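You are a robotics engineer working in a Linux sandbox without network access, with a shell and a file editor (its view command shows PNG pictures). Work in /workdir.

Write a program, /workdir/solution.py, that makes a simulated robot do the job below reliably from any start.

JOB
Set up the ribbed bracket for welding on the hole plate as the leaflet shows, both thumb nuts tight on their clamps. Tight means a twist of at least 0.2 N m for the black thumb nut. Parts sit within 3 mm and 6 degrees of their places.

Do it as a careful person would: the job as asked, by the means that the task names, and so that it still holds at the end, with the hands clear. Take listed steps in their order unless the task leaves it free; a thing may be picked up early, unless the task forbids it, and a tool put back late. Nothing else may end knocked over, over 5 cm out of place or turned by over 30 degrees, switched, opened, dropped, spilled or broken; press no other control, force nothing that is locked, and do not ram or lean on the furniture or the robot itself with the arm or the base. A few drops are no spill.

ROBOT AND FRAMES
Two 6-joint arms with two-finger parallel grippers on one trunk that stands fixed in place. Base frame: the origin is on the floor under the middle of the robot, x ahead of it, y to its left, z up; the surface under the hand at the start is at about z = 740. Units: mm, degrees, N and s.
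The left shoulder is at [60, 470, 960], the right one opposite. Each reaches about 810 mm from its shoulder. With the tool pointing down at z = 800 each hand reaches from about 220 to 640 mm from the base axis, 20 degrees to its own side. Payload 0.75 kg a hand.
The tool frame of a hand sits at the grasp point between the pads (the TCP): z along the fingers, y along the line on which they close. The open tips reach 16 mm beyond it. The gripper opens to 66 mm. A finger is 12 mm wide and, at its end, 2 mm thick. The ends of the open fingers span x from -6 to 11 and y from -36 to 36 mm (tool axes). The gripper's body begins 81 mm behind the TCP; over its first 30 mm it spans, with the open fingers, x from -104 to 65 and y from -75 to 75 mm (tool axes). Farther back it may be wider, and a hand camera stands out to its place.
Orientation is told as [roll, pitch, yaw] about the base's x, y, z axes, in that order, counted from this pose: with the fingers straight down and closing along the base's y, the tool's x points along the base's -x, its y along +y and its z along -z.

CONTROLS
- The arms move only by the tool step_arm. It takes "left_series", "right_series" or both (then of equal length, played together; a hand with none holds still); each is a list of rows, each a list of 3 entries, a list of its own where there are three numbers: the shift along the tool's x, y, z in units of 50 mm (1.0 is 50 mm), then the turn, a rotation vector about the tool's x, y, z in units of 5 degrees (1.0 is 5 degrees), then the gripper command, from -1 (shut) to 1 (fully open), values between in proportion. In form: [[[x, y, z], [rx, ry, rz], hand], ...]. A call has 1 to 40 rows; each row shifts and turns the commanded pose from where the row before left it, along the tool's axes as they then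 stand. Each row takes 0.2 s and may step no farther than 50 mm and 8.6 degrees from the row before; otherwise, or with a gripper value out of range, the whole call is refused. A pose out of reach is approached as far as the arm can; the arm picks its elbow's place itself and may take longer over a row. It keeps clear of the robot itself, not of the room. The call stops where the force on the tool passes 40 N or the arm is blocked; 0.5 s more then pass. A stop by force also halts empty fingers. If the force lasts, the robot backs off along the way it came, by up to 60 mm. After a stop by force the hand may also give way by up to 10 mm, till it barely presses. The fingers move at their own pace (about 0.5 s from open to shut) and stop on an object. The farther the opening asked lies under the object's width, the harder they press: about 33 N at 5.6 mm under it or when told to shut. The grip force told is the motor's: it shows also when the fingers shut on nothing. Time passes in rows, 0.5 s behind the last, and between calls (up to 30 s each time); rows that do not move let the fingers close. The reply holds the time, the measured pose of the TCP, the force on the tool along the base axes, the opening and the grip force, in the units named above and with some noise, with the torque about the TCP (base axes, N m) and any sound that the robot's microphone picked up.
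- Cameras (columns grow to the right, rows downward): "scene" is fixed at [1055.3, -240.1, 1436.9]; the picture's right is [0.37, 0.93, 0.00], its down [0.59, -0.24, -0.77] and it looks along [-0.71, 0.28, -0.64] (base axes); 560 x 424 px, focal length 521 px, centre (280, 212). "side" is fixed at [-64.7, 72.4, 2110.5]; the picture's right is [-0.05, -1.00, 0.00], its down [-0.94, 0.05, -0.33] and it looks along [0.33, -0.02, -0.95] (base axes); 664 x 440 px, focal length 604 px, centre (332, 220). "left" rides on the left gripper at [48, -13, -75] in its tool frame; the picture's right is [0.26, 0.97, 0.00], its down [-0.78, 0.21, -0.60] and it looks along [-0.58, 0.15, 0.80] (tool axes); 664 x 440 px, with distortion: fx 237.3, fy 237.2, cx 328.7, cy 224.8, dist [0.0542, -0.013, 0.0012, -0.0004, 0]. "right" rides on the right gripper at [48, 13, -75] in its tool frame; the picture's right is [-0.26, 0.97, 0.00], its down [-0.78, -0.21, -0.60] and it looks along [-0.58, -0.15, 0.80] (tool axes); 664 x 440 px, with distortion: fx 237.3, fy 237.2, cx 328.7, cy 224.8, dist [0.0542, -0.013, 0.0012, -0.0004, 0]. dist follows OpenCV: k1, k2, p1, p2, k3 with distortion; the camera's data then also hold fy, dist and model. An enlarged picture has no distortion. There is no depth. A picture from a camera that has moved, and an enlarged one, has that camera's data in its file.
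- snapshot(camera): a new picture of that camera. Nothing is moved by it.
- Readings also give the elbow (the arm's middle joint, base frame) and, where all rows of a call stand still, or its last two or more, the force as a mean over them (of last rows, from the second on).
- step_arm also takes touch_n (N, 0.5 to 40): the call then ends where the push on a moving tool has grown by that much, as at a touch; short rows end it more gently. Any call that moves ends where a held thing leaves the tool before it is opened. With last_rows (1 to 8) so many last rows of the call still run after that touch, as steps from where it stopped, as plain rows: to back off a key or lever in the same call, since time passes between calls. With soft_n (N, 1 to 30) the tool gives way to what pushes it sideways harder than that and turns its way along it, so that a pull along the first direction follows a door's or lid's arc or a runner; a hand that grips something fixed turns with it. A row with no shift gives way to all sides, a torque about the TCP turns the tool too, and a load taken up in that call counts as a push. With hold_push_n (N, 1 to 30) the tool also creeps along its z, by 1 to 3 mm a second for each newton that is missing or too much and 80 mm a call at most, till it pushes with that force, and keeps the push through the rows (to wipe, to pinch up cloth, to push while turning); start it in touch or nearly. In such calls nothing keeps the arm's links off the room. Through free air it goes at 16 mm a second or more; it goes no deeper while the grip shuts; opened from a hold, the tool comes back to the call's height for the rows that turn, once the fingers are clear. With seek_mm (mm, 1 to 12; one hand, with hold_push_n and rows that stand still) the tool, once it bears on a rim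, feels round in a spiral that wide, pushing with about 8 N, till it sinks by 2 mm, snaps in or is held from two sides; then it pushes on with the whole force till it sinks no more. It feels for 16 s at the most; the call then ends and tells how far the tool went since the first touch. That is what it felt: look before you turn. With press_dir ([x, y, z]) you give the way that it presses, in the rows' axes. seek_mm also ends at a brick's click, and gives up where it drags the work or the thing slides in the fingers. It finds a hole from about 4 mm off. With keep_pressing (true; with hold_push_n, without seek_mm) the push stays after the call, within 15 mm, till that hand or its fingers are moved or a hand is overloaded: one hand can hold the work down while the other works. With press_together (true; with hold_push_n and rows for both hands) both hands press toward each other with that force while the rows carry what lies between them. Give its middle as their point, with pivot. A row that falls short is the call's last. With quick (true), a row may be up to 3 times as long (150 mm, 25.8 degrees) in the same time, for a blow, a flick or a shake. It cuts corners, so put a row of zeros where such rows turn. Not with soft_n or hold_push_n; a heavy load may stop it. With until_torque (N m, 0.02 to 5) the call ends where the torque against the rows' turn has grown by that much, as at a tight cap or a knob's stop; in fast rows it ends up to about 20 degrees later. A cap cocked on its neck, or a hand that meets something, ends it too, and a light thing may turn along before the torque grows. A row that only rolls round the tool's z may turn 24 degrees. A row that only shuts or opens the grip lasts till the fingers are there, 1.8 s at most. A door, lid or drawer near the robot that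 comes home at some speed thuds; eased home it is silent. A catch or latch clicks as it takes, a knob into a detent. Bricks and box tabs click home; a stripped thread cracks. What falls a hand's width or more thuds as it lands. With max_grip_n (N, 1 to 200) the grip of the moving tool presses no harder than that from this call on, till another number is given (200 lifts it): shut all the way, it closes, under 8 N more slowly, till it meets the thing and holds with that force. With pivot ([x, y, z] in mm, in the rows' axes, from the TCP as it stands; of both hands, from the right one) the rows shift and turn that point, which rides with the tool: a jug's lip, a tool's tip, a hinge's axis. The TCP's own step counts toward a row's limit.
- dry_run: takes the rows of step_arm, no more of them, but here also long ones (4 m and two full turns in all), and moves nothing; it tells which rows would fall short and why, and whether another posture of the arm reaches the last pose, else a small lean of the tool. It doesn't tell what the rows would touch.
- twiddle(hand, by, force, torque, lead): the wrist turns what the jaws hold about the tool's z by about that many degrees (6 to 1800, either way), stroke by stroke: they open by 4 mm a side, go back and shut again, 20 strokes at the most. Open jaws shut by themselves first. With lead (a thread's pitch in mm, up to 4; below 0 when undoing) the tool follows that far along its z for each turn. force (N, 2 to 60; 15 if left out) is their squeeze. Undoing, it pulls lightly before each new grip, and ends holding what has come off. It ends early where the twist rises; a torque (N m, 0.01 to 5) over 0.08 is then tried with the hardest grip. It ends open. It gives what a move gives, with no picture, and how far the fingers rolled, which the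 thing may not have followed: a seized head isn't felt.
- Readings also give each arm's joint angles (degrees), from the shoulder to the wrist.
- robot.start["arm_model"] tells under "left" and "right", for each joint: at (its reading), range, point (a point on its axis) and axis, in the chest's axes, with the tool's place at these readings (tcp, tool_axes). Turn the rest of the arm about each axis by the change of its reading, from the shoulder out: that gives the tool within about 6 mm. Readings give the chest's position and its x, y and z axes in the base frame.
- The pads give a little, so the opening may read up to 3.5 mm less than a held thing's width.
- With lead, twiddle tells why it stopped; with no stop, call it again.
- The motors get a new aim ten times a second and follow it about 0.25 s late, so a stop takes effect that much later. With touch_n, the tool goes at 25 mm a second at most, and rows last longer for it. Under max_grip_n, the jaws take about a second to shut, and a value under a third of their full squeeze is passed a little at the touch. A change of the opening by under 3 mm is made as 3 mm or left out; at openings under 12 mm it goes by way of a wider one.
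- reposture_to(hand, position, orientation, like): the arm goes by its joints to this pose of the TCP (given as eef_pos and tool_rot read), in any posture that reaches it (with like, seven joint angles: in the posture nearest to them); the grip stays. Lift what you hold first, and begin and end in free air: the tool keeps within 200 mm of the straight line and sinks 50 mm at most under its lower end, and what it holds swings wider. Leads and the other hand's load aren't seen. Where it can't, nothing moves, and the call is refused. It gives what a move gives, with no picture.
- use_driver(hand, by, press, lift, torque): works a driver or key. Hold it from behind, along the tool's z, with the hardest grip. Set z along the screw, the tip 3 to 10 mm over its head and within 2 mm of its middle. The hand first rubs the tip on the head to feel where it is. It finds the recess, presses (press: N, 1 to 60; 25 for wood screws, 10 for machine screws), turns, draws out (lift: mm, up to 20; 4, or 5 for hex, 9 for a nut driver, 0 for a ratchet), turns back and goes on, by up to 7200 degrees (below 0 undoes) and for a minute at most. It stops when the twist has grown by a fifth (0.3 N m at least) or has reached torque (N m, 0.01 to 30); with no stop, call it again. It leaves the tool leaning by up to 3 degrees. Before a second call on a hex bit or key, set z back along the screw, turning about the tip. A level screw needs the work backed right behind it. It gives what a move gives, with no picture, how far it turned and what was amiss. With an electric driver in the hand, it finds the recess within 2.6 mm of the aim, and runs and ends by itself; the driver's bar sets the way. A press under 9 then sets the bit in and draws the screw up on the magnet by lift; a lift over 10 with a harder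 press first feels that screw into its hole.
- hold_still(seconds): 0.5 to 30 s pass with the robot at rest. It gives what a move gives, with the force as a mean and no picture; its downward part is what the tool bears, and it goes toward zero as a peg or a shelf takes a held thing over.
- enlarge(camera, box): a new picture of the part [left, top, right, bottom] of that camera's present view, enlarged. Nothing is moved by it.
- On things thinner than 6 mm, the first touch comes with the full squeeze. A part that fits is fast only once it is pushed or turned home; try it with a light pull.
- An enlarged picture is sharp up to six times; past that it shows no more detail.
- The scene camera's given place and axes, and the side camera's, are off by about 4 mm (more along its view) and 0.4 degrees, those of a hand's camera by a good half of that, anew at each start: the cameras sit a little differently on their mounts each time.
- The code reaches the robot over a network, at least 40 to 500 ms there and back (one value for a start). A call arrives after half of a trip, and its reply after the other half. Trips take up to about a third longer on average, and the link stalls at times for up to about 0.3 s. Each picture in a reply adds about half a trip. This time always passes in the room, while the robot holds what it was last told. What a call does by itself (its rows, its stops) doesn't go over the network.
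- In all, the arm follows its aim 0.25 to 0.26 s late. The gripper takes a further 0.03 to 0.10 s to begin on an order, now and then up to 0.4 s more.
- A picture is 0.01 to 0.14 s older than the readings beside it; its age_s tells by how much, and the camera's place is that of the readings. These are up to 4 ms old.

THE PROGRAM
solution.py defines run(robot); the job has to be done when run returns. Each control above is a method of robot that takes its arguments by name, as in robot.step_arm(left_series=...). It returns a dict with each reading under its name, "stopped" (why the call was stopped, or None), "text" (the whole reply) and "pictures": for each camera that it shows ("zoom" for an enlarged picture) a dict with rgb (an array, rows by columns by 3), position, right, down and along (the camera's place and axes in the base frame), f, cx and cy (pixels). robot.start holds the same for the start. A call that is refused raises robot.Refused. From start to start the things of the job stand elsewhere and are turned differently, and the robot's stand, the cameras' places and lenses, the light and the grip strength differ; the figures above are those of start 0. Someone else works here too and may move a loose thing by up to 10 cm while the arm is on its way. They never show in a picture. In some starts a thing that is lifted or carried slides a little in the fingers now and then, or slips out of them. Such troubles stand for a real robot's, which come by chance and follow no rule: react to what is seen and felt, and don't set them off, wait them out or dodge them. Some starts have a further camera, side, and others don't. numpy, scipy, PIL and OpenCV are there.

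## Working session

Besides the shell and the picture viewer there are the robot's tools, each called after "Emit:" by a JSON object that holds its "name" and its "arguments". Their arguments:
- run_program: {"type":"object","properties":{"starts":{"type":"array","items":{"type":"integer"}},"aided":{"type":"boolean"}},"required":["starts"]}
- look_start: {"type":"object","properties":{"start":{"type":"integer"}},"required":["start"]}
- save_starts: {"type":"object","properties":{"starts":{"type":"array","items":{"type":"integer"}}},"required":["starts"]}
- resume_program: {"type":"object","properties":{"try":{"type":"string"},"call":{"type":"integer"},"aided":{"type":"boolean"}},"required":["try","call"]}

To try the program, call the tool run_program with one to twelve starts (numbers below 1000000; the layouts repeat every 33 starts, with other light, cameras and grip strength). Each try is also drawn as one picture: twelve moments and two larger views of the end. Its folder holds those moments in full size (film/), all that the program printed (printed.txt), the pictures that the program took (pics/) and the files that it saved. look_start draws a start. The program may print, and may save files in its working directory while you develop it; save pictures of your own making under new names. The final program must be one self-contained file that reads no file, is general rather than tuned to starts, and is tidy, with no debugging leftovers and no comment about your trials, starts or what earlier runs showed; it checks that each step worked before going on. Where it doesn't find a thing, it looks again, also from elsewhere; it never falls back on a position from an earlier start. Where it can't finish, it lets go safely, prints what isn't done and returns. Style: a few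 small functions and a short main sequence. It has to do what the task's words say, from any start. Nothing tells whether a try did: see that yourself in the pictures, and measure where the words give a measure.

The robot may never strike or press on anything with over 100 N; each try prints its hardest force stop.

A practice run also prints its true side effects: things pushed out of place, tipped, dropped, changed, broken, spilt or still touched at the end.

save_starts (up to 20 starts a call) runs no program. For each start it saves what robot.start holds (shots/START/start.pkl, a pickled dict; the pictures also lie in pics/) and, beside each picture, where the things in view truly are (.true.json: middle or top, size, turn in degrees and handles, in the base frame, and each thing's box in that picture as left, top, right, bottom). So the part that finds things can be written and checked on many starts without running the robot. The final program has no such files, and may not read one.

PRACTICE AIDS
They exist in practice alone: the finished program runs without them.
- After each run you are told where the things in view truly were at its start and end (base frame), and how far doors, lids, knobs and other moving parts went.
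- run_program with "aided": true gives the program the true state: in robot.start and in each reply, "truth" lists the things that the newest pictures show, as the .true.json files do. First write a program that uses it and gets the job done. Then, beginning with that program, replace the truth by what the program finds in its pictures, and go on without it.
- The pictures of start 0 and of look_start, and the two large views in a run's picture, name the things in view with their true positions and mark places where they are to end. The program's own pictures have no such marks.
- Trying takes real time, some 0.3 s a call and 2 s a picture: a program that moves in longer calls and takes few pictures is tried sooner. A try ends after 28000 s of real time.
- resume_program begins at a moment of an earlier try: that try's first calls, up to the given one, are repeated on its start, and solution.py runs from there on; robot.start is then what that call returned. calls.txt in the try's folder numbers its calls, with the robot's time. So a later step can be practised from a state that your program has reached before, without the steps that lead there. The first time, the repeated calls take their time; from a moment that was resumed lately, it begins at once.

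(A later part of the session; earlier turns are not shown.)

```bash
cd /workdir && cat src/h_job.py
```

```text
# ---------------------------------------------------------------- picking up

def surroundings(kind, poses, margin):
    """Points around a part in each of the poses, for a picture to take in."""
    corners = np.vstack([apply(pose, kind.shape.corners) for pose in poses])
    return np.vstack([corners + (x, y, 0) for x, y in outline(2 * margin, 2 * margin)])


def check_way_round(view, part, score, others):
    """Make sure which way round a part lies, by its telltale edges; those out of sight count by the score of the whole."""
    kind, poses, scores = part.kind, part.pose @ [SAME, *FLIPS[part.kind]], []
    for pose in poses:
        found = fit(view, [(TELLTALES[kind], pose)], part.middle, doubt(0.3, 0.3), [(kind.shape, pose), *others])
        in_sight = kind is CLAMP or found.count > 40 and pose[2, 2] < 0.7
        scores.append(found.score if in_sight else 0.55 * score)
    note("telltale", kind.name, *scores)  #D
    if np.argmax(scores):
        part.pose = poses[np.argmax(scores)]
        raise Mishap(f"the {kind.name} lies another way round")


def look_closely(cell, arm, part):
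    """How a lying part has to be moved to where the hand's camera sees it; a part that is not there is lost."""
    kind, others = part.kind, cell.bodies(part)
    view = cell.look(arm, surroundings(kind, [part.pose], 22))
    for sideways in (3, 9):
        found = fit(view, [part.body], part.middle, resting_doubt(kind, part.pose, sideways) + doubt((0, 0, 2), 0), others)
        note("close", kind.name, found, view, [part.body], others)  #D
        if found.score > 0.48 and found.count > 40:
            part.pose, part.last_pose = found.motion @ part.pose, None
            if kind in FLIPS:
                check_way_round(view, part, found.score, others)
            return found.motion
    if part is not arm.other.part:
        cell.rule_out(part, for_good=found.score < 0.38)
    raise Mishap(f"the {kind.name} is not where it was seen")


def come_over(cell, arm, part, tool):
    """Bring the open hand over a pose at a part and look; tells where that pose is, as the camera sees the part."""
    arm.opening = OPEN
    cell.travel(arm, shift(0, 0, HOVER) @ tool, polite=part is arm.other.part)
    for _ in range(3):
        before, tool = tool, look_closely(cell, arm, part) @ tool
        if norm(gap(before, tool)) < 7:
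            break
        arm.move(shift(0, 0, HOVER) @ tool)
    if not np.isfinite(tool_costs(arm, tool[None], 0, None)[0]):
        raise Mishap(f"the {part.kind.name} has to be taken in another way")
    return tool


def take_hold(cell, arm, part, grasp, tool):
    """Go down on a part and close the fingers on it."""
    tool, arm.opening = come_over(cell, arm, part, tool), grasp.opening
    clearance = apply(part.pose, part.kind.shape.corners)[:, 2].max() - apply(tool, TIP)[2] + 7
    arm.settle(shift(0, 0, clearance) @ tool, TIP[None], 1.5, 4)
    if arm.settle(tool, TIP[None], 1.5, 1.5, free=False) > 2.5:
        raise Mishap(f"the fingers do not get down to the {part.kind.name}")
    if apply(tool, HULL)[:, 2].min() < TABLE + 2.5:
        arm.move(shift(0, 0, -4) @ tool, 4, free=False)
    arm.grip(0)
    note("gripped", arm.name, arm.width, grasp.width, gap(tool, arm.pose))  #D
    if not max(grasp.width / 2, grasp.width - 5) < arm.width < grasp.width + 2:
        arm.grip(grasp.opening)
        raise Mishap(f"the fingers missed the {part.kind.name}")
    arm.grasp = grasp
    miss = inv(arm.pose) @ tool
    arm.take_part(part, shift(0, -miss[1, 3], 0) @ miss @ inv(grasp.pose) @ grasp.approach @ inv(tool) @ part.pose)


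def hold_doubts(arm):
    """Doubts on how a part sits in the hand: as it was taken, slid down or swung between the pads, or anyhow."""
    closing = arm.pose[:3, 1]
    level = unit(np.cross(closing, UP))
    axes = frame(np.c_[level, closing, np.cross(level, closing)])
    return doubt((1, 0.6, 1), (0.5, 1.5, 0.6), axes), doubt((1.5, 0.6, 5), (0.6, 6, 0.8), axes), doubt((7, 1, 7), (3, 15, 3), axes)


def watch(cell, arm, place=None):
    """Measure how the part sits in the hand; near its place, the camera is first set right on the fixture."""
    kind, fixture, pose = arm.part.kind, cell.fixture(arm.part), arm.pose @ arm.hold
    view = cell.look(arm, surroundings(kind, [pose], 14) if place is None else surroundings(kind, [pose, place], 50 - kind.shape.radius / 3))
    if place is not None:
        arm.register(view, fixture, [(kind.shape, pose)])
    body, fits = (kind.shape, arm.pose @ arm.first_hold), []
    for spread in hold_doubts(arm):
        if len(fits) < 2 or max(found.score for found in fits) < 0.6:
            fits.append(fit(view, [body], arm.pose[:3, 3], spread, fixture))
            note("held", kind.name, fits[-1], view, [body], fixture)  #D
    found = max(fits, key=lambda found: found.score - 0.04 * fits.index(found))
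    if found.score < 0.4:
        raise Mishap(f"the {kind.name} is not to be made out in the hand")
    arm.part.pose = found.motion @ body[1]
    arm.hold = inv(arm.pose) @ arm.part.pose
    if found is not fits[0]:
        arm.first_hold = arm.hold


def let_go(arm):
    """Leave the held part where it is."""
    arm.forget_part()
    arm.relax()
    arm.grip(arm.grasp.opening)


def withdraw(arm):
    arm.move(shift(0, 0, HOVER) @ arm.pose, 15, free=False)


def lift(cell, arm):
    """Take the weight of the part in the hand, from the table or from the other hand."""
    if arm.part is arm.other.part:
        arm.load = arm.part.kind.mass
        arm.relax()
        let_go(arm.other)
        withdraw(arm.other)
        cell.park(arm.other)
    else:
        start, arm.load = arm.pose, arm.part.kind.mass
        arm.move(shift(0, 0, 35) @ start, 10, free=False)
    watch(cell, arm)


def tow(cell, part, arm, tool, hole, pull):
    """Pull a part along, with the shut fingertips pressed into a hole of it; then it has to be looked for again."""
    note("tow", part.kind.name, arm.name, hole, pull, round(angle(tool[:3, 2], -UP)))  #D
    hole = apply(inv(part.pose), hole)
    tool = come_over(cell, arm, part, tool)
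    arm.grip(0)
    arm.settle(shift(0, 0, 7) @ tool, TIP[None], 1, 2.5)
    arm.lead(paced(arm.line(arm.pose, shift(0, 0, -3) @ tool), 4), press=3)
    start = aim = arm.pose
    note("probe", gap(tool, arm.pose))  #D
    with suppress(Halt):
        for most in (norm(pull), 25, 15):
            missing = (pull - gap(start, arm.pose)[:3]) * [1, 1, 0]
            before, aim = aim, shift(*missing * min(1, most / norm(missing))) @ aim
            arm.lead(paced(arm.line(before, aim), 5), press=3 + 22 * part.kind.mass)
            note("towed", gap(start, arm.pose))  #D
        arm.relax()
    part.pose = towed(part.kind, part.pose, apply(part.pose, hole), gap(start, arm.pose)[:3] * [1, 1, 0])
    withdraw(arm)
    cell.rise(arm)
    part.lose()


# ---------------------------------------------------------------- putting down and fitting

def tool_over(arm, place, height):
    """The pose of the tool that has the held part at a height over its place."""
    return shift(0, 0, height) @ nearest_twin(arm.part.kind, place, arm.pose @ arm.hold) @ inv(arm.hold)


def height_over(arm, place):
    return apply(arm.pose @ arm.hold, arm.part.kind.shape.middle)[2] - apply(place, arm.part.kind.shape.middle)[2]


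def line_up(cell, arm, place, height):
    """Hold the part at a height right over its place, as the camera sees it."""
    kind = arm.part.kind
    for _ in range(2):
        watch(cell, arm, place)
        arm.settle(tool_over(arm, place, height), apply(arm.hold, kind.shape.corners), kind.play, 2.5, free=height > kind.entry + 2)


def release_height(cell, arm, place):
    """How far over its place the part has to be let go for the fingertips to stay clear."""
    skins = gripper_skin(np.array([arm.grasp.width, arm.grasp.opening]))[:, SKIN[:, 2] > 0]
    tips = apply(tool_over(arm, place, 0), skins.reshape(-1, 3))
    return float(np.clip((cell.relief(arm.part).height(tips, 1) + 0.5 - tips[:, 2]).max(), 0, arm.part.kind.drop))


def sink(arm, place, end, most):
    """Lower the part step by step to a height over its place; where it lags, press straight down with up to so many newtons."""
    height, press = height_over(arm, place), 0
    while height > end + 1.2 and press <= most:
        aim = max(height - (2.5 if press else 8), end - 2.5)
        arm.move(tool_over(arm, place, aim), 6, free=False, press=press)
        height = height_over(arm, place)
        note("sink", arm.part.kind.name, end, aim, height, press, gap(tool_over(arm, place, height), arm.pose))  #D
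        press = max(press + (2.5 if height > aim + 1.5 else -2.5), 0)
    return height <= end + 1.2


def loosen(arm):
    """Open the fingers a little for a moment, so that a part that has wedged can settle by its own weight."""
    arm.load = 0.0
    arm.relax()
    arm.grip(arm.width + 6)
    arm.grip(0)
    arm.load = arm.part.kind.mass


def insert(cell, arm, place):
    """Lower the part into its place; where it catches, ease it up, line it up anew and try a little aside."""
    kind = arm.part.kind
    for tries in range(6):
        height = min(height_over(arm, place) + 4.5, kind.entry + 5)
        if tries:
            arm.move(tool_over(arm, place, height), 6, free=False)
        line_up(cell, arm, place, height)
        end, aside = release_height(cell, arm, place), 0.3 * tries * kind.play * circle(2)[RANDOM.integers(40)]
        if sink(arm, shift(*aside, 0) @ place, end, 5 + 1.5 * tries) and kind.entry > 10:
            return
        if kind is WEB and tries % 2:
            loosen(arm)
        watch(cell, arm, place)
        sideways, upward = misfit(kind, arm.part.pose, shift(0, 0, end / 2) @ place)
        note("inserted", kind.name, sideways, upward, end)  #D
        if upward < 2.2 + end / 2 + tries * kind.entry / 100 and sideways < 3:
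            return
    raise Mishap(f"the {kind.name} does not go in")


def look_at_place(cell, arm, part, place):
    """Measure how a part that has been let go sits at its place; if it is not there, it is lost."""
    kind, others = part.kind, cell.fixture(part)
    view = cell.look(arm, surroundings(kind, [place], 50 - kind.shape.radius / 3))
    twin = nearest_twin(kind, place, part.pose)
    arm.register(view, others, [(kind.shape, twin)])
    yaw = 0.01 if spins_freely(kind, place) else 1
    snug, loose = doubt((0.6, 0.6, 1.5), (0.4, 0.4, yaw)), doubt((1, 1, 2), (1.5, 1.5, 2 * yaw))
    options = [(twin, snug), (twin, loose)] + [(part.pose, loose)] * (not sits(part, place))
    fits = [(fit(view, [(kind.shape, pose)], apply(pose, kind.shape.middle), spread, others), pose) for pose, spread in options]
    found, pose = max(fits, key=lambda pair: pair[0].score + 0.12 * (pair[0].spread is snug and kind is not NUT))
    note("confirm", kind.name, found, view, [(kind.shape, pose)], others)  #D
    part.pose = found.motion @ pose
    note("confirmed", kind.name, np.array(misfit(kind, part.pose, place)), truth(kind))  #D
    if found.score < 0.4:
        part.lose()
        raise Mishap(f"the {kind.name} is not to be seen in its place")


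def seat(cell, arm, place):
    """Get the held part from over its place into it, let go and check; a part that is well in is not pulled out again."""
    part = arm.part
    try:
        insert(cell, arm, place)
    except Mishap as mishap:
        note("CAUGHT", mishap)  #D
        if not arm.part or height_over(arm, place) > max(part.kind.entry - 6, 1.2):
            raise
    let_go(arm)
    withdraw(arm)
    arm.grip(OPEN)
    look_at_place(cell, arm, part, place)
    if not sits(part, place):
        raise Mishap(f"the {part.kind.name} does not sit in its place")


def set_down(cell, arm, tool):
    if norm(gap(arm.pose, tool)[[0, 1, 3, 4, 5]]) > 1:
        cell.travel(arm, shift(0, 0, 25) @ tool)
    arm.move(shift(0, 0, -8) @ tool, 5, free=False)
    let_go(arm)
    withdraw(arm)


# ---------------------------------------------------------------- the thumb nuts

SEATED_TWIST = 0.17  # N m; a nut that resists like this twice running has been pulled up till the pads slip on it


def stroke_of(cell, arm, place):
    """The longest clockwise turn about the stud through the tool's pose: poses 5 degrees apart, and the present one's index."""
    tools, middle = place @ turn(2, np.arange(300, -301, -5)) @ inv(place) @ tool_over(arm, place, 0), 60
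    costs, elbow = tool_costs(arm, tools, arm.grasp.opening, cell.relief(arm.part)), arm.solve(tools)[:, 2]
    barred = np.flatnonzero(np.r_[True, (costs > min(costs[middle], 8) + 3) | (elbow < min(elbow[middle] - 4, 42)), True]) - 1
    first, last = barred[barred < middle].max() + 1, barred[barred > middle].min()
    if last - first < 6:
        raise Mishap("the hand has no room to turn the thumb nut")
    return tools[first:last], middle - first


def wind(arm, tools, pieces, twists):
    """Turn the held nut through the poses, piece by piece, and add the twists felt; it ends early when the nut is seated."""
    with suppress(Halt):
        for piece in np.array_split(tools, min(pieces, len(tools))):
            path = paced(np.vstack([arm.q, arm.solve(piece)]), 30)
            arm.lead(path, press=1.5)
            twists.append((path[-1, 5] - arm.q[5]) / GIVE[5] / -arm.pose[2, 2])
            note("wind", twists[-1], arm.twist, arm.width, gap(piece[-1], arm.pose))  #D
            if min(twists[-2:]) > SEATED_TWIST:
                break


def swing_back(arm, part, tools):
    """Take the open fingers back round the nut through the poses, and grip it anew."""
    path = paced(np.vstack([arm.q, arm.solve(tools)]), 30)
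    stirred = arm.stirred(path)
    try:
        arm.lead(path)
        arm.learn(path[-1], stirred)
    except Halt:
        arm.follow(paced(path[norm(path - arm.q, axis=1).argmin() - len(path) - 1:], 10))
    arm.settle(tools[-1], TIP[None], 3, 2.5)
    arm.grip(0)
    arm.take_part(part, inv(arm.pose) @ part.pose)


def screw(cell, arm, place, degrees):
    """Turn the held nut down its stud stroke by stroke, by so many degrees or till it is tight; then let go."""
    part, (stroke, at), twists = arm.part, stroke_of(cell, arm, place), [0]
    height, arm.load = min(height_over(arm, place), NUT.entry), 0.0
    arm.move(shift(0, 0, height - 5) @ stroke[at], 4, free=False)
    note("nut", height_over(arm, place), len(stroke), at, gap(shift(0, 0, height) @ stroke[at], arm.pose))  #D
    while True:
        near = height < 2.2 or twists[-1] > SEATED_TWIST
        wind(arm, shift(0, 0, height - 1) @ stroke[at:], max(2, len(stroke) // 8) if near else 1, twists)
        degrees, at, reached = degrees - 5 * (len(stroke) - at), 0, norm(stroke[:, :3, 1] - arm.pose[:3, 1], axis=1).argmin()
        let_go(arm)
        look_at_place(cell, arm, part, shift(0, 0, height) @ place)
        height = part.pose[2, 3] - place[2, 3]
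        note("stroke", height, degrees, np.array(twists[-3:]))  #D
        if height < -3:
            part.pose = part.pose @ FLIPS[NUT][0]
        if not engaged(part, place):
            raise Mishap("the thumb nut is not properly on its stud")
        part.tight = min(twists[-2:]) > SEATED_TWIST and height < 2
        if part.tight or degrees <= 0:
            break
        if min(twists[-5:]) > SEATED_TWIST:
            raise Mishap("the thumb nut sticks on its stud")
        swing_back(arm, part, shift(0, 0, height) @ stroke[reached::-1])
    withdraw(arm)
    arm.in_step = False


# ---------------------------------------------------------------- the job

SEARCH_ORDER = (WEB, RIB, FOOT, TOP, COPPER, CLAMP, PIN, NUT, BOSS)
MOST_FAILURES = 9


def survey(cell):
    """Look over the whole table for the parts that are lost."""
    views = []
    for arm in cell.arms:
        views += survey_views(cell, arm)
    for (apart, least), kind in itertools.product(PASSES, SEARCH_ORDER):
        identify(cell, kind, views, TABLE_AREA, apart, least)
    note("found", [(p.kind.name, None if p.pose is None else p.middle.round().tolist()) for p in cell.parts if p.place is None])  #D


def search(cell, part, place):
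    """Look for a lost part around where it was last, and then everywhere."""
    if part.last_pose is not None:
        spot = apply(part.last_pose, part.kind.shape.middle) * [1, 1, 0]
        arm = min(cell.arms, key=lambda arm: norm(apply(arm.base @ arm.shoulder, np.zeros(3)) - spot))
        arm.opening, area = OPEN, np.c_[outline(240, 240, 0, *spot[:2]), np.zeros(4)]
        ways = (0, 0, -1), (0.5, 0, -1), (0, -0.5 * arm.side, -1)
        views = list(filter(None, (cell.go_and_look(arm, area, (300, 380, 460), looking_along(way)) for way in ways)))
        for apart, least in PASSES[1:]:
            identify(cell, part.kind, views, area[[2, 0], :2], apart, least, [pose for pose in (place, part.last_pose) if pose is not None])
    if part.pose is None:
        survey(cell)
    if part.pose is None:
        cell.phantoms.pop(part.kind, None)
        raise Mishap(f"a {part.kind.name} is not to be found")


def pick_up(cell, part, place, arms, side=0):
    """Take a part with one of the arms; one that is on its mate already is worked home from there."""
    leg, tool = plan_pick(cell, part, place, arms, side)
    note("plan", part.kind.name, leg.cost, leg.arm and (leg.arm.name, leg.then, leg.grasp.point, leg.grasp.width, round(angle(tool[:3, 2], -UP)), round(angle(leg.end[:3, 2], -UP))))  #D
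    if not leg.arm:
        if len(arms) > 1 and not engaged(part, place):
            cell.rule_out(part)
        raise Mishap(f"no hand can take the {part.kind.name}")
    take_hold(cell, leg.arm, part, leg.grasp, tool)
    if part.kind is NUT and engaged(part, place):
        screw(cell, leg.arm, place, 3000)
    elif engaged(part, place) and part.failures % 4:
        leg.arm.load = part.kind.mass
        seat(cell, leg.arm, place)
    else:
        lift(cell, leg.arm)


def carry_on(cell, arm, place):
    """Take the held part one leg further on its way to its place."""
    part, leg = arm.part, plan_carry(cell, arm, place)
    note("leg", part.kind.name, leg.cost, leg.then)  #D
    if not leg.arm:
        raise Mishap(f"the {part.kind.name} cannot be brought to its place")
    if leg.then == "set down":
        set_down(cell, arm, leg.end)
    elif leg.then == "hand over":
        cell.travel(arm, leg.end)
        watch(cell, arm)
        pick_up(cell, part, place, [arm.other], side=-np.sign(inv(arm.hold)[0, 3]))
    else:
        cell.travel(arm, shift(0, 0, part.kind.entry + 14) @ leg.end)
        if part.kind is NUT:
            line_up(cell, arm, place, NUT.entry + 5)
            screw(cell, arm, place, 200)
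        else:
            seat(cell, arm, place)


def straight_down(cell, arm):
    """The pose of the tool that leaves the held part as low as it gets where it is."""
    corners = apply(arm.pose @ arm.hold, arm.part.kind.shape.corners)
    points = np.vstack([corners, apply(arm.pose, gripper_skin(arm.grasp.opening))])
    return shift(0, 0, (cell.relief(arm.part).height(points, 2) - points[:, 2]).max() + 3) @ arm.pose


def recover(cell, give_up_hold):
    """After a mishap, get both hands clear of things; a part that is given up goes on a free spot, or else straight down."""
    for arm in sorted(cell.arms, key=lambda arm: arm.load):
        with suppress(Mishap):
            if arm.part and not arm.load:
                let_go(arm)
            cell.rise(arm)
            if arm.part and give_up_hold and (leg := plan_carry(cell, arm, None)).arm:
                set_down(cell, arm, leg.end)
        with suppress(Mishap):
            if arm.part and give_up_hold:
                set_down(cell, arm, straight_down(cell, arm))


def has_arrived(cell, part, place):
    if place is None:
        return not hemmed_in(cell, part)
    return part.tight if part.kind is NUT else sits(part, place)


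def bring(cell, part, place):
    """Get a part into its place, or with no place out into the open, whatever happens on the way."""
    trouble = "it takes too many steps"
    for _ in range(30):
        holder = next((arm for arm in cell.arms if arm.part is part), None)
        part.ground()
        try:
            if holder:
                carry_on(cell, holder, place)
            elif part.pose is None:
                search(cell, part, place)
            elif has_arrived(cell, part, place):
                return
            elif not engaged(part, place) and (plan := plan_tow(cell, part)):
                tow(cell, part, *plan)
            else:
                pick_up(cell, part, place, cell.arms)
        except Mishap as mishap:
            note("MISHAP", mishap, truth(part.kind))  #D
            part.failures, trouble = part.failures + 1, mishap
            if part.failures > MOST_FAILURES:
                break
            recover(cell, give_up_hold=part.failures % (6 if part.kind.name in RACK_SLOTS else 2) == 0)
    raise Mishap(f"a {part.kind.name} could not be fitted: {trouble}")


def install(cell, kind, place):
    """Fit a part of the kind in the place, taking the parts from right to left as the places are."""
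    spare = [part for part in cell.parts if part.kind is kind and part.place is None]
    part = min(spare, key=lambda part: np.inf if part.pose is None else part.middle[1])
    bring(cell, part, place)
    part.place, part.pose = place, part.pose if kind is CLAMP else nearest_twin(kind, place, part.pose)


def prepare(cell):
    """Learn the arms, find all parts, and fetch the small ones that the bracket would hem in."""
    wake_up(cell)
    for arm in cell.arms:
        calibrate(cell, arm)
    survey(cell)
    for part in cell.lying():
        if part.kind in (CLAMP, NUT, BOSS):
            bring(cell, part, None)


def run(robot):
    cell = Cell(robot)
    try:
        prepare(cell)
        for kind, places in LEAFLET:
            for place in places:
                install(cell, kind, place)
    except Mishap as mishap:
        print(f"Stopped, as {mishap}. Not fitted:", ", ".join(part.kind.name for part in cell.parts if part.place is None))
        note("GAVE UP", mishap)  #D
        recover(cell, give_up_hold=True)
    for arm in cell.arms:
        with suppress(Mishap):
            cell.park(arm)
```

```bash
cd /workdir && cat src/b_things.py src/f_find.py
```

```text
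# ---------------------------------------------------------------- the gripper (tool axes)

TIP = np.array([3.0, 0.0, 16.0])
OPEN = 66.0
FINGER = [(16, -2, 8, 0, 3), (-15, -13.5, 14.5, 3, 16.5), (-34, -21, 19, 4.8, 22), (-43, -26, 28, 5.7, 24),
          (-53, -30, 29, 6.5, 25), (-72, -25, 22, 7, 26)]  # sections: z, x from, x to, y from, y to
BODY = [([(-26, -72), (24, -72), (32, -94), (32, -101), (-36, -101), (-36, -94)], 76),
        ([(-40, -100), (-104, -92), (-116, -118), (-74, -139), (-40, -133)], 25),
        ([(20, -86), (46, -75), (57, -69), (66, -84), (52, -93), (20, -93)], 22),
        ([(-36, -101), (20, -101), (38, -135), (38, -200), (-30, -200)], 32)]  # outlines in x and z, half widths
FINGER_BLOCKS = [(np.array([(x, side * y, z) for z, *span in pair for x in span[:2] for y in span[2:]], float), side)
                 for pair in zip(FINGER, FINGER[1:]) for side in (-1, 1)]
BLOCKS = FINGER_BLOCKS + [(np.array([(x, y, z) for x, z in loop for y in (-half, half)], float), 0) for loop, half in BODY]
SKIN = np.vstack([np.c_[points, np.full(len(points), side)] for corners, side in BLOCKS
                  for points in [hull_points(corners, np.interp(corners[:, 2].max(), [-100, -30, 16], [18, 10, 4]))]])
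SKIN_ROOM = np.minimum((TIP[2] - SKIN[:, 2]) * 0.06, 6)


def gripper_skin(opening):
    """Points on the gripper at an opening, or at each of an array of openings."""
    return SKIN[:, :3] + np.multiply.outer(opening, np.outer(SKIN[:, 3], [0, 0.5, 0]))


HULL = gripper_skin(OPEN)[ConvexHull(gripper_skin(OPEN)).vertices]


class Fingertips:
    """The edges of the open fingertips that the hand's own camera sees; it can be fitted like a Shape."""

    def __init__(self):
        lines = [((7.8, 0, 16), (-1.6, 0, 16), 12), ((-1.6, 0, 16), (-21.9, 5.6, -40), 50), ((7.8, 3.1, 16), (14.2, 16.4, -15), 30)]
        rows = []
        for side, (start, end, count) in itertools.product((-1, 1), lines):
            start, end = ((np.array(p) + [0, OPEN / 2, 0]) * [1, side, 1] for p in (start, end))
            rows += [np.r_[start + share * (end - start), unit(end - start), UP, -UP, 1] for share in np.linspace(0.08, 0.92, count)]
        self.edges = np.array(rows)

    def hides(self, pose, points, eye):
        return np.zeros(len(points), bool)


# ---------------------------------------------------------------- the station and the parts

TABLE = -25.0
ACROSS, BOTH_WAYS = turn(2, 90), turn(2, [90, -90])
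ON_EDGE = turn(0, 90)
DOWN = turn(1, 180)
STUD_HEIGHT = 28.6

HOLE_PLATE = Shape(Slab([(outline(140, 290, 5), 0, 0)] + [(circle(16.3, x, y), 0, 1.05) for x in (-50, 0, 50)
                                                          for y in range(-125, 126, 50) if x or abs(y) < 100], TABLE, 0),
                   *(Slab([(circle(8, 0, y), 0, 1.1)], 0, STUD_HEIGHT) for y in (-125, 125)), spacing=2)
RACK_SLOTS = {"web": [shift(-20, 290, -15.5) @ ACROSS], "rib": [shift(58, 290 + y, -20) for y in (-66, -22, 22, 66)]}
FURNITURE = [(25, 290, 150, 200, 5), (-20, 290, 14, 112, 24), *((58, 290 + y, 58, 14, 22) for y in (-66, -22, 22, 66)),
             (-140, 220, 44, 220, 10), (-150, 35.5, 93, 19, 10), (-15, -265, 300, 16, 10), (-15, -355, 300, 16, 10)]  # x, y, sizes
FURNITURE_BLOCKS = [np.array([(*corner, TABLE + z) for corner in outline(length, width, 0, x, y) for z in (0, height)])
                    for x, y, length, width, height in FURNITURE]
LEAFLET_BLOCK = np.array([(x, y, z) for x, z in ((230, TABLE), (330, TABLE), (350, 200)) for y in (-260, 260)])
TABLE_AREA = np.array([(-250, -560), (290, 560)])


def plate_shape(length, thickness, hole, hole_at, slotted):
    holes = [(circle(hole, x), 0.75, 0.75) for x in (-hole_at, hole_at)]
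    slots = [(outline(20.4, 4.4, 0, x), 0.75, 0.75) for x in (-32, 32) if slotted]
    return Shape(Slab([(outline(length, 56, 5), 0, 0), *holes, *slots], 0, thickness), spacing=1.6)


def sheet_shape(half):
    """An upright sheet, 4 mm thick, from the right half of its outline."""
    half = np.array(half, float)
    return Shape(Slab([(np.vstack([half, half[::-1] * [-1, 1]]), 0.15, 0.15)], -1.95, 1.95, ON_EDGE))


def web_shape():
    tab = [(22, 0), (22, -3.5), (23, -4.5), (41, -4.5), (42, -3.5), (42, 0)]
    slot = [(3.7, 50), (2.3, 48.6), (2.3, 24.7), (-2.3, 24.7), (-2.3, 48.6), (-3.7, 50)]
    return sheet_shape([*tab, (62, 0), (62, 50), *((48 + x, z) for x, z in slot), *((x, 50 - z) for x, z in tab[::-1]),
                        *((16 + x, z) for x, z in slot)])


class Grasp:
    """A way to hold a part: the tool's pose in the part's frame, the width held and what speaks against it.

    With a roll, the tool comes at the part askew, and the part tilts into line as the fingers close.
    """

    def __init__(self, point, closing, pitch, depth, width, cost, slack=13, roll=0):
        self.pose, self.approach = (shift(*point) @ closing @ turn(0, askew) @ turn(1, pitch) @ DOWN @ shift(*(depth * UP - TIP))
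                                    for askew in (0, roll))
        self.point, self.width, self.cost = np.array(point, float), width, cost
        self.opening = min(width + slack, OPEN)

    def slipped(self, pose):
        """The same grasp with the tool in another pose on the part."""
        grasp = copy.copy(self)
        grasp.pose = grasp.approach = pose
        return grasp


def pinches(point, width, depth=3.0, closing=SAME, cost=0.0, pitches=range(-180, 180, 10)):
    """Grasps that close along the y of the closing axes, leaning about that line by each of the pitches."""
    return [Grasp(point, closing, pitch, depth, width, cost) for pitch in pitches]


def nips(top, width, closing=SAME):
    """Shallow, leaning grasps at a part's top, for where the fingers have no room to get further down."""
    return [Grasp(top + higher * UP, closing, side * pitch, 4.5, width, 3 + higher, 9)
            for higher in (-2.5, 0, 2) for side in (-1, 1) for pitch in range(25, 56, 5)]


def edge_pinches(point, width, thickness, closing=SAME, cost=0.0):
    """Grasps across a plate from the z side of the closing axes, the fingertips level with its far face or past it."""
    return [Grasp(point, closing, pitch, (thickness / 2 + past - 5 * abs(np.sin(lean))) / np.cos(lean), width, cost + shallow)
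            for pitch in range(-55, 56, 5) for lean in [np.radians(pitch)] for past, shallow in ((-0.6, 3), (3, 0.5), (5.5, 0))]


class Kind:
    """What is known of a kind of part.

    turns: its symmetries; rests: the attitudes in which it can lie, the usual one first; entry: the height over its
    place at which it meets its mate; play: the sideways error allowed there; drop: how far it may slide down by itself;
    holes: the middles of the holes in its upper face.
    """

    def __init__(self, name, shape, mass, tint, turns, rests, grasps, entry, play, drop=0.0, holes=()):
        self.name, self.shape, self.mass, self.tint, self.turns = name, shape, mass, tint, np.array(turns)
        self.entry, self.play, self.drop, self.holes = entry, play, drop, np.reshape(holes, (-1, 3))
        self.flat = shape.radius > 35
        self.rests = [shift(*-apply(rest, shape.middle)[:2], -apply(rest, shape.corners)[:, 2].min()) @ rest for rest in rests]
        self.height = apply(self.rests[0], shape.corners)[:, 2].max()
        self.grasps = [grasp for grasp in grasps if self.admits(grasp)]
        self.costs = np.array([grasp.cost for grasp in self.grasps])

    def admits(self, grasp):
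        skin = apply(grasp.pose, gripper_skin(grasp.width + 3))
        return (self.shape.distance(skin) > 0.3 + SKIN_ROOM * (SKIN[:, 3] == 0)).all()


def plate_kind(name, length, thickness, hole, hole_at, mass, tint, entry, play, drop):
    grasps = [grasp for x in (0, -7, 7, -14, 14, -24, 24)
              for grasp in edge_pinches((x, 0, thickness / 2), 56, thickness, cost=(x / 12) ** 2)]
    return Kind(name, plate_shape(length, thickness, hole, hole_at, tint == "steel"), mass, tint, HALF_TURNS, [SAME], grasps,
                entry, play, drop, holes=[(x, 0, thickness) for x in (-hole_at, hole_at)])


def sheet_grasps(places, spans):
    """Grasps by the faces at the given places, and by the edges (x, z, closing axes, width) for a sheet that lies flat."""
    faces = [grasp for x, z in places for grasp in pinches((x, 0, z), 4, 5, cost=abs(x) / 30, pitches=range(-90, 91, 5))]
    return faces + [grasp for x, z, closing, width in spans for side in (0, 180)
                    for grasp in edge_pinches((x, 0, z), width, 4, ON_EDGE @ turn(0, side) @ closing, cost=3)[::3]]


def round_grasps(diameter, middle, top):
    askew = [Grasp((top - lower) * UP, turn(2, yaw), side * pitch, 4.5, diameter, 7 - lower, 8, roll) for lower in (0, 2)
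             for yaw in (0, 7.5) for side in (-1, 1) for pitch in range(30, 51, 5) for roll in (-10, 10)]
    return (pinches(middle * UP, diameter, pitches=range(-110, 111, 5)) + pinches((top - 8) * UP, diameter, pitches=range(115, 246, 5))
            + nips(top * UP, diameter) + askew)


def clamp_grasps():
    """Grasps across the strap clamp's width, length and thickness."""
    return (pinches((6, 0, 15.5), 24, 3) + pinches((6, 0, 15.5), 24, 3, turn(2, 180)) + nips(np.array([6, 0, 21]), 24)
            + [grasp for closing in BOTH_WAYS for z in (15, 17.5) for grasp in pinches((8.5, 0, z), 55, 2, closing, 3)]
            + [grasp for side in (90, -90) for grasp in pinches((10, 0, 15), 12, 3, turn(0, side), cost=3)])


HALF_TURNS = turn(2, [0, 180])
SPINS = turn(2, np.arange(0, 360, 15))
LYING, UPTURNED = turn(1, 90), turn(1, 180)
FLAT = [turn(0, 90)]

PIN = Kind("locating pin", Shape(Slab([(circle(16), 1.5, 1.5)], 0, 52)), 0.08, "brass",
           [*SPINS, *(shift(0, 0, 52) @ UPTURNED @ SPINS)], [SAME, LYING], pinches((0, 0, 40), 16, 4), 25, 1.4, drop=4)
COPPER = plate_kind("copper plate", 200, 4, 16.5, 75, 0.39, "copper", 27, 1.4, 6)
FOOT = plate_kind("foot plate", 200, 5, 16.5, 75, 0.41, "steel", 23, 1.4, 6)
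TOP = plate_kind("top plate", 150, 6, 12.5, 59, 0.37, "steel", 4.5, 0.8, 0)
CLAMP = Kind("strap clamp", Shape(Slab([(outline(55, 24, 3, 8.5), 0, 0), (circle(8.5), 0.6, 0.6)], 9, 21),
                                  Slab([(outline(8.5, 22, 0, -14.5), 0, 0)], 0, 9)), 0.1, "orange",
             [SAME], [turn(1, 11), turn(0, 90), turn(0, -90), UPTURNED, turn(1, -90)],
             clamp_grasps(), STUD_HEIGHT - 9, 1.1, 6, holes=[(0, 0, 21)])
NUT = Kind("thumb nut", Shape(Slab([(circle(27.4), 0, 0), (circle(8.4), 0, 0.5)], 5, 16),
                              Slab([(circle(18), 0, 0), (circle(8.4), 0.5, 0)], 0, 5)), 0.04, "black",
           SPINS, [SAME, LYING], round_grasps(27.4, 11, 16), STUD_HEIGHT - 21, 0.8, holes=[(0, 0, 16)])
WEB = Kind("web", web_shape(), 0.19, "steel", HALF_TURNS, FLAT,
           sheet_grasps([(0, 35), (-30, 37), (30, 37)], [(0, 25, SAME, 50), *((x, 54, way, 20) for x in (-32, 32) for way in BOTH_WAYS)]),
           4.5, 0.8)
RIB = Kind("rib", sheet_shape([(2.3, 25.3), (2.3, 1.4), (3.7, 0), (27, 0), (27, 50)]), 0.08, "steel", HALF_TURNS, FLAT,
           sheet_grasps([(0, 39), (-13, 39), (13, 39)], [(0, 25, SAME, 50), *((0, 25, way, 54) for way in BOTH_WAYS)]), 50, 1.0)
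BOSS = Kind("weld boss", Shape(Slab([(circle(22), 0, 0.8), (circle(8), 0, 0.6)], 0, 14),
                               Slab([(circle(12), 1.2, 0), (circle(8), 0.3, 0)], -6, 0)), 0.04, "steel",
            SPINS, [SAME, LYING], round_grasps(22, 8, 14), 6, 1.0, holes=[(0, 0, 14)])

FLIPS = {kind: [motion(np.r_[0, 0, 0, 180 * axis], np.array(point)) for axis in np.eye(3)[axes]]  # turns that keep the outline
         for kind, point, axes in ((NUT, (0, 0, 10.5), [1]), (BOSS, (0, 0, 7), [1]), (CLAMP, (8.5, 0, 15), [0, 1, 2]))}
TELLTALES = {NUT: Shape(NUT.shape.slabs[1]), BOSS: Shape(BOSS.shape.slabs[1]),
             CLAMP: Shape(CLAMP.shape.slabs[1], Slab([(circle(9.4), 0, 0)], 9, 21))}  # the collar, or the heel and the hole

LEAFLET = [(PIN, [shift(0, y, TABLE) for y in (-75, 75)]),
           (COPPER, [ACROSS]),
           (FOOT, [shift(0, 0, 4) @ ACROSS]),
           (CLAMP, [shift(0, -125, 0) @ ACROSS, shift(0, 125, 0) @ inv(ACROSS)]),
           (NUT, [shift(0, y, 21) for y in (-125, 125)]),
           (WEB, [shift(0, 0, 9) @ ACROSS]),
           (RIB, [shift(0, y, 9) for y in (-48, -16, 16, 48)]),
           (TOP, [shift(0, 0, 59) @ ACROSS]),
           (BOSS, [shift(0, y, 65) for y in (-59, 59)])]


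class Part:
    """One part: its pose (None while it is lost), the pose that it was lost from, and the place that it is fitted in."""

    def __init__(self, kind):
        self.kind, self.failures, self.tight = kind, 0, False
        self.pose = self.last_pose = self.place = None

    def lose(self):
        self.pose, self.last_pose = None, self.pose if self.last_pose is None else self.last_pose

    def ground(self):
        """Raise a pose that was measured as reaching into the table."""
        if self.pose is not None:
            self.pose = shift(0, 0, max(TABLE - apply(self.pose, self.kind.shape.corners)[:, 2].min(), 0)) @ self.pose

    @property
    def body(self):
        return self.kind.shape, self.pose

    @property
    def middle(self):
        return apply(self.pose, self.kind.shape.middle)


def spins_freely(kind, pose):
    return len(kind.turns) > 2 and abs(pose[2, 2]) > 0.95


def nearest_twin(kind, place, pose):
    """Of the poses that count as the place, the one nearest to the given pose."""
    twin = min(place @ kind.turns, key=lambda twin: norm(gap(twin, pose)[3:]))
    return twin @ turn(2, gap(SAME, inv(twin) @ pose)[5]) if spins_freely(kind, twin) else twin


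def misfit(kind, pose, place):
    """How far a part's corners are from where they are in the place: sideways, and in height."""
    offsets = abs(apply(pose, kind.shape.corners) - apply(nearest_twin(kind, place, pose), kind.shape.corners))
    return norm(offsets[:, :2], axis=1).max(), offsets[:, 2].max()


def sits(part, place):
    return max(misfit(part.kind, part.pose, place)) < 2.5


def engaged(part, place):
    """Whether a part is on or in its mate, so that it only has to be pushed or screwed further down."""
    sideways, upward = (np.inf, np.inf) if place is None else misfit(part.kind, part.pose, place)
    return sideways < 4 and upward < part.kind.entry + (3 if part.kind is NUT else -6)


class Mishap(Exception):
    """A step did not go as planned."""


class Halt(Mishap):
    """The robot has stopped a move."""




# ---------------------------------------------------------------- finding the parts

PASSES = (True, 0.53), (True, 0.4), (False, 0.28)  # whether a part has to lie apart from known things, and the score it needs
TILTS = (turn(1, np.arange(-28, 29, 4))[:, None] @ turn(0, np.arange(-44, 45, 4))).reshape(-1, 4, 4)


def has_tint(colours, tint):
    red, green, blue = np.moveaxis(np.log(colours + 8), -1, 0)
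    warm, yellow = red - green, green - blue
    grey = warm + yellow < 0.2
    return {"brass": yellow - warm > np.where(green > 5.45, 0.11, 0.2), "copper": (warm > 0.3) | (green > 5.35) & (yellow > 0.06),
            "orange": warm > 0.32, "steel": grey & (green > 4.0), "black": grey & (green < 5.0)}[tint]


def resting_doubt(kind, pose, sideways):
    """How far a part that was seen to rest in a pose may be from it; a flat one that lies askew may be tilted quite otherwise."""
    upright = spins_freely(kind, pose) or kind.name in RACK_SLOTS and pose[2, 2] > 0.95
    tilt = 4 + kind.flat * min(20 * norm(np.cross(pose[2, :3], kind.rests[0][2, :3])), 6)
    turns = (0.6, 0.6, 0.01 if spins_freely(kind, pose) else 1.5) if upright else (tilt, tilt, 1.5 * sideways)
    return doubt((sideways, sideways, 1.5 if upright else 1 + kind.shape.radius / 25), turns)


def usualness(pose):
    return 1 if pose[2, 2] > 0.9 else 0.87


def shows(view, kind, pose):
    return view.sees(apply(pose, thinned(kind.shape.solid, 80))).mean() > 0.55


def stands_out(view, kind, pose):
    """From 0.4 to 1: how well the part's colour fills its outline, and ends there."""
    inside, middle = apply(pose, thinned(kind.shape.solid, 80)), apply(pose, kind.shape.middle)
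    rim = apply(pose, kind.shape.corners)
    rim = rim[cv2.convexHull(view.pixels(rim).astype(np.float32), returnPoints=False)[:, 0]]
    outward = unit(np.cross(np.cross(middle - view.pose[:3, 3], rim - middle), middle - view.pose[:3, 3]))
    filled, spilled = (has_tint(view.colours(p[view.sees(p)]), kind.tint).sum() / max(view.sees(p).sum(), 1) for p in (inside, rim + 4 * outward))
    return 0.4 + 0.6 * min(filled / 0.8, 1) * (1 - (1 if into_leaflet(middle[None]) else 0.6) * spilled)


def landing_height(kind, relief, attitude, spots):
    """How high a flat part comes to lie if it is lowered on the spots; pins may pass through its holes."""
    points = thinned(kind.shape.solid, 200)
    points = apply(attitude, points[(norm(points[:, None] - kind.holes, axis=2) > 15).all(1)])
    return (relief.height(spots[..., None, :] + points) - points[..., 2]).max(-1)


def tipped(kind, relief, pose):
    """The pose into which a flat part tips from a level one, till its middle is lowest."""
    middle, heading = apply(pose, kind.shape.middle), turn(2, np.degrees(np.arctan2(pose[1, 0], pose[0, 0])))
    attitudes = heading @ TILTS @ inv(heading) @ shift(*-middle) @ pose
    heights = landing_height(kind, relief, attitudes, middle) + angle(TILTS[:, 2, :3], UP) / 30
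    return shift(*middle[:2], heights.min()) @ attitudes[heights.argmin()]


def guesses(view, kind, relief, area, known):
    """The most likely poses of a kind of part in a view; given blocks around the known things, only those apart from them."""
    small = kind.shape.radius < 50
    spots = grid(*area, 3 if small else 6)
    heights = relief.height(spots, 1)
    spots[:, 2] = heights if small else np.maximum(heights - 4, TABLE + 6)
    spots, found = spots[view.sees(spots) & view.misses([LEAFLET_BLOCK], spots) & ((heights < TABLE + 12) | (not known))], []
    landing = partial(landing_height, kind, relief) if kind.flat and not known else None

    def around(centres, diameter):
        return centres[:, None] + np.c_[circle(diameter)[::5], np.zeros(8)]
    for rest in kind.rests:
        likely, middle = spots, apply(rest, kind.shape.middle)
        if usualness(rest) < 1 and not landing:
            likely = likely[(relief.height(around(likely, 24)) > likely[:, 2:] - 3).all(1)]
        likely = likely[has_tint(view.colours(around(likely + middle, 12 if small else 40)), kind.tint).sum(1) >= 5]
        if known and small:
            likely = likely[view.misses(known, likely + middle)]
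        elif known:
            likely = likely[has_tint(view.colours(around(likely + middle, 110)), kind.tint).sum(1) <= 6]
        yaws = [0] if spins_freely(kind, rest) else np.arange(0, 360, 15) if small else np.arange(0, 180 if usualness(rest) == 1 else 360, 7.5)
        options = sweep(view, kind.shape, turn(2, yaws) @ rest, likely, 3 if small else 6, landing)
        for score, pose in [option for option in options if shows(view, kind, option[1])][:10]:
            score *= usualness(pose) * stands_out(view, kind, pose) ** 2
            found.append((score, pose, view))
            if landing and norm(gap(pose, other := tipped(kind, relief, pose))[3:]) > 5:
                found.append((score, other, view))
    return found


def judge(views, kind, pose, others):
    """How well the views that show a part confirm it in a pose, and that pose as they see it."""
    middle, body = apply(pose, kind.shape.middle), [(kind.shape, pose)]
    showing = [view for view in views if shows(view, kind, pose)]
    fits = [fit(view, body, middle, doubt(2, 0.3), others) for view in showing]
    weights = [min(f.count, 150) for f in fits]
    if sum(weights) < 25:
        return 0, pose
    scores = [f.score * stands_out(view, kind, f.motion @ pose) for f, view in zip(fits, showing)]
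    return usualness(pose) * np.dot(scores, weights) / (sum(weights) + 12), fused(fits).motion @ pose


def ruled_out(cell, kind, pose):
    """Whether a pose is taken by something else, or has been looked at closely in vain."""
    inside = apply(pose, thinned(kind.shape.solid, 200))
    return (sum(max(misfit(kind, pose, phantom)) < 9 for phantom in cell.phantoms.get(kind, [])) > 1
            or any((shape.distance(apply(inv(there), inside)) < 0).mean() > 0.15 for shape, there in cell.bodies()))


def shortlist(cell, kind, ranked, most):
    """Of guesses in their order, the few poses that fit best; no spot gets more than so many tries."""
    fits, tried = [], np.zeros((0, 3))
    for _, pose, view in ranked:
        middle = apply(pose, kind.shape.middle)
        if len(fits) < 10 + 2 * most and (norm(tried - middle, axis=1) < 0.8 * kind.shape.radius).sum() < most and not ruled_out(cell, kind, pose):
            found, tried = fit(view, [(kind.shape, pose)], middle, resting_doubt(kind, pose, 3.5)), np.vstack([tried, middle])
            fits.append((found.score * usualness(pose) * stands_out(view, kind, found.motion @ pose), found.motion @ pose))
    return [pose for score, pose in sorted(fits, key=lambda pair: -pair[0])[:9] if score > 0.22]


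def identify(cell, kind, views, area, apart, least, hints=()):
    """Give the lost parts of a kind the poses at which the views show such parts; hints are poses worth a try."""
    lost = sorted((part for part in cell.parts if part.kind is kind and part.pose is None), key=lambda part: -part.failures)
    if not lost:
        return
    relief, racked = cell.relief(), apart and kind.name in RACK_SLOTS and all(part.last_pose is None for part in lost)
    known = [*FURNITURE_BLOCKS * (kind.tint in ("steel", "black")), *(apply(pose, shape.corners) for shape, pose in cell.bodies())]
    rankings = [sorted((guess for view in views for guess in guesses(view, kind, relief, area, blocks)), key=lambda guess: -guess[0])
                for blocks in ([] if racked else [known] if apart else [known, []])]
    options = [judge(views, kind, pose, cell.bodies()) for pose in (*RACK_SLOTS.get(kind.name, []), *hints)]
    for part in lost:
        options += [judge(views, kind, pose, cell.bodies()) for ranked, most in zip(rankings, (4, 20 if kind.flat else 6))
                    for pose in shortlist(cell, kind, ranked, most)]
        options = sorted((option for option in options if not ruled_out(cell, kind, option[1])), key=lambda option: -option[0])
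        for score, pose in options:  #D
            note("option", kind.name, score, apply(pose, kind.shape.middle), pose[:3, 2])  #D
        if not options or options[0][0] < (0.22 if racked else least):
            return
        part.pose = options[0][1]
```

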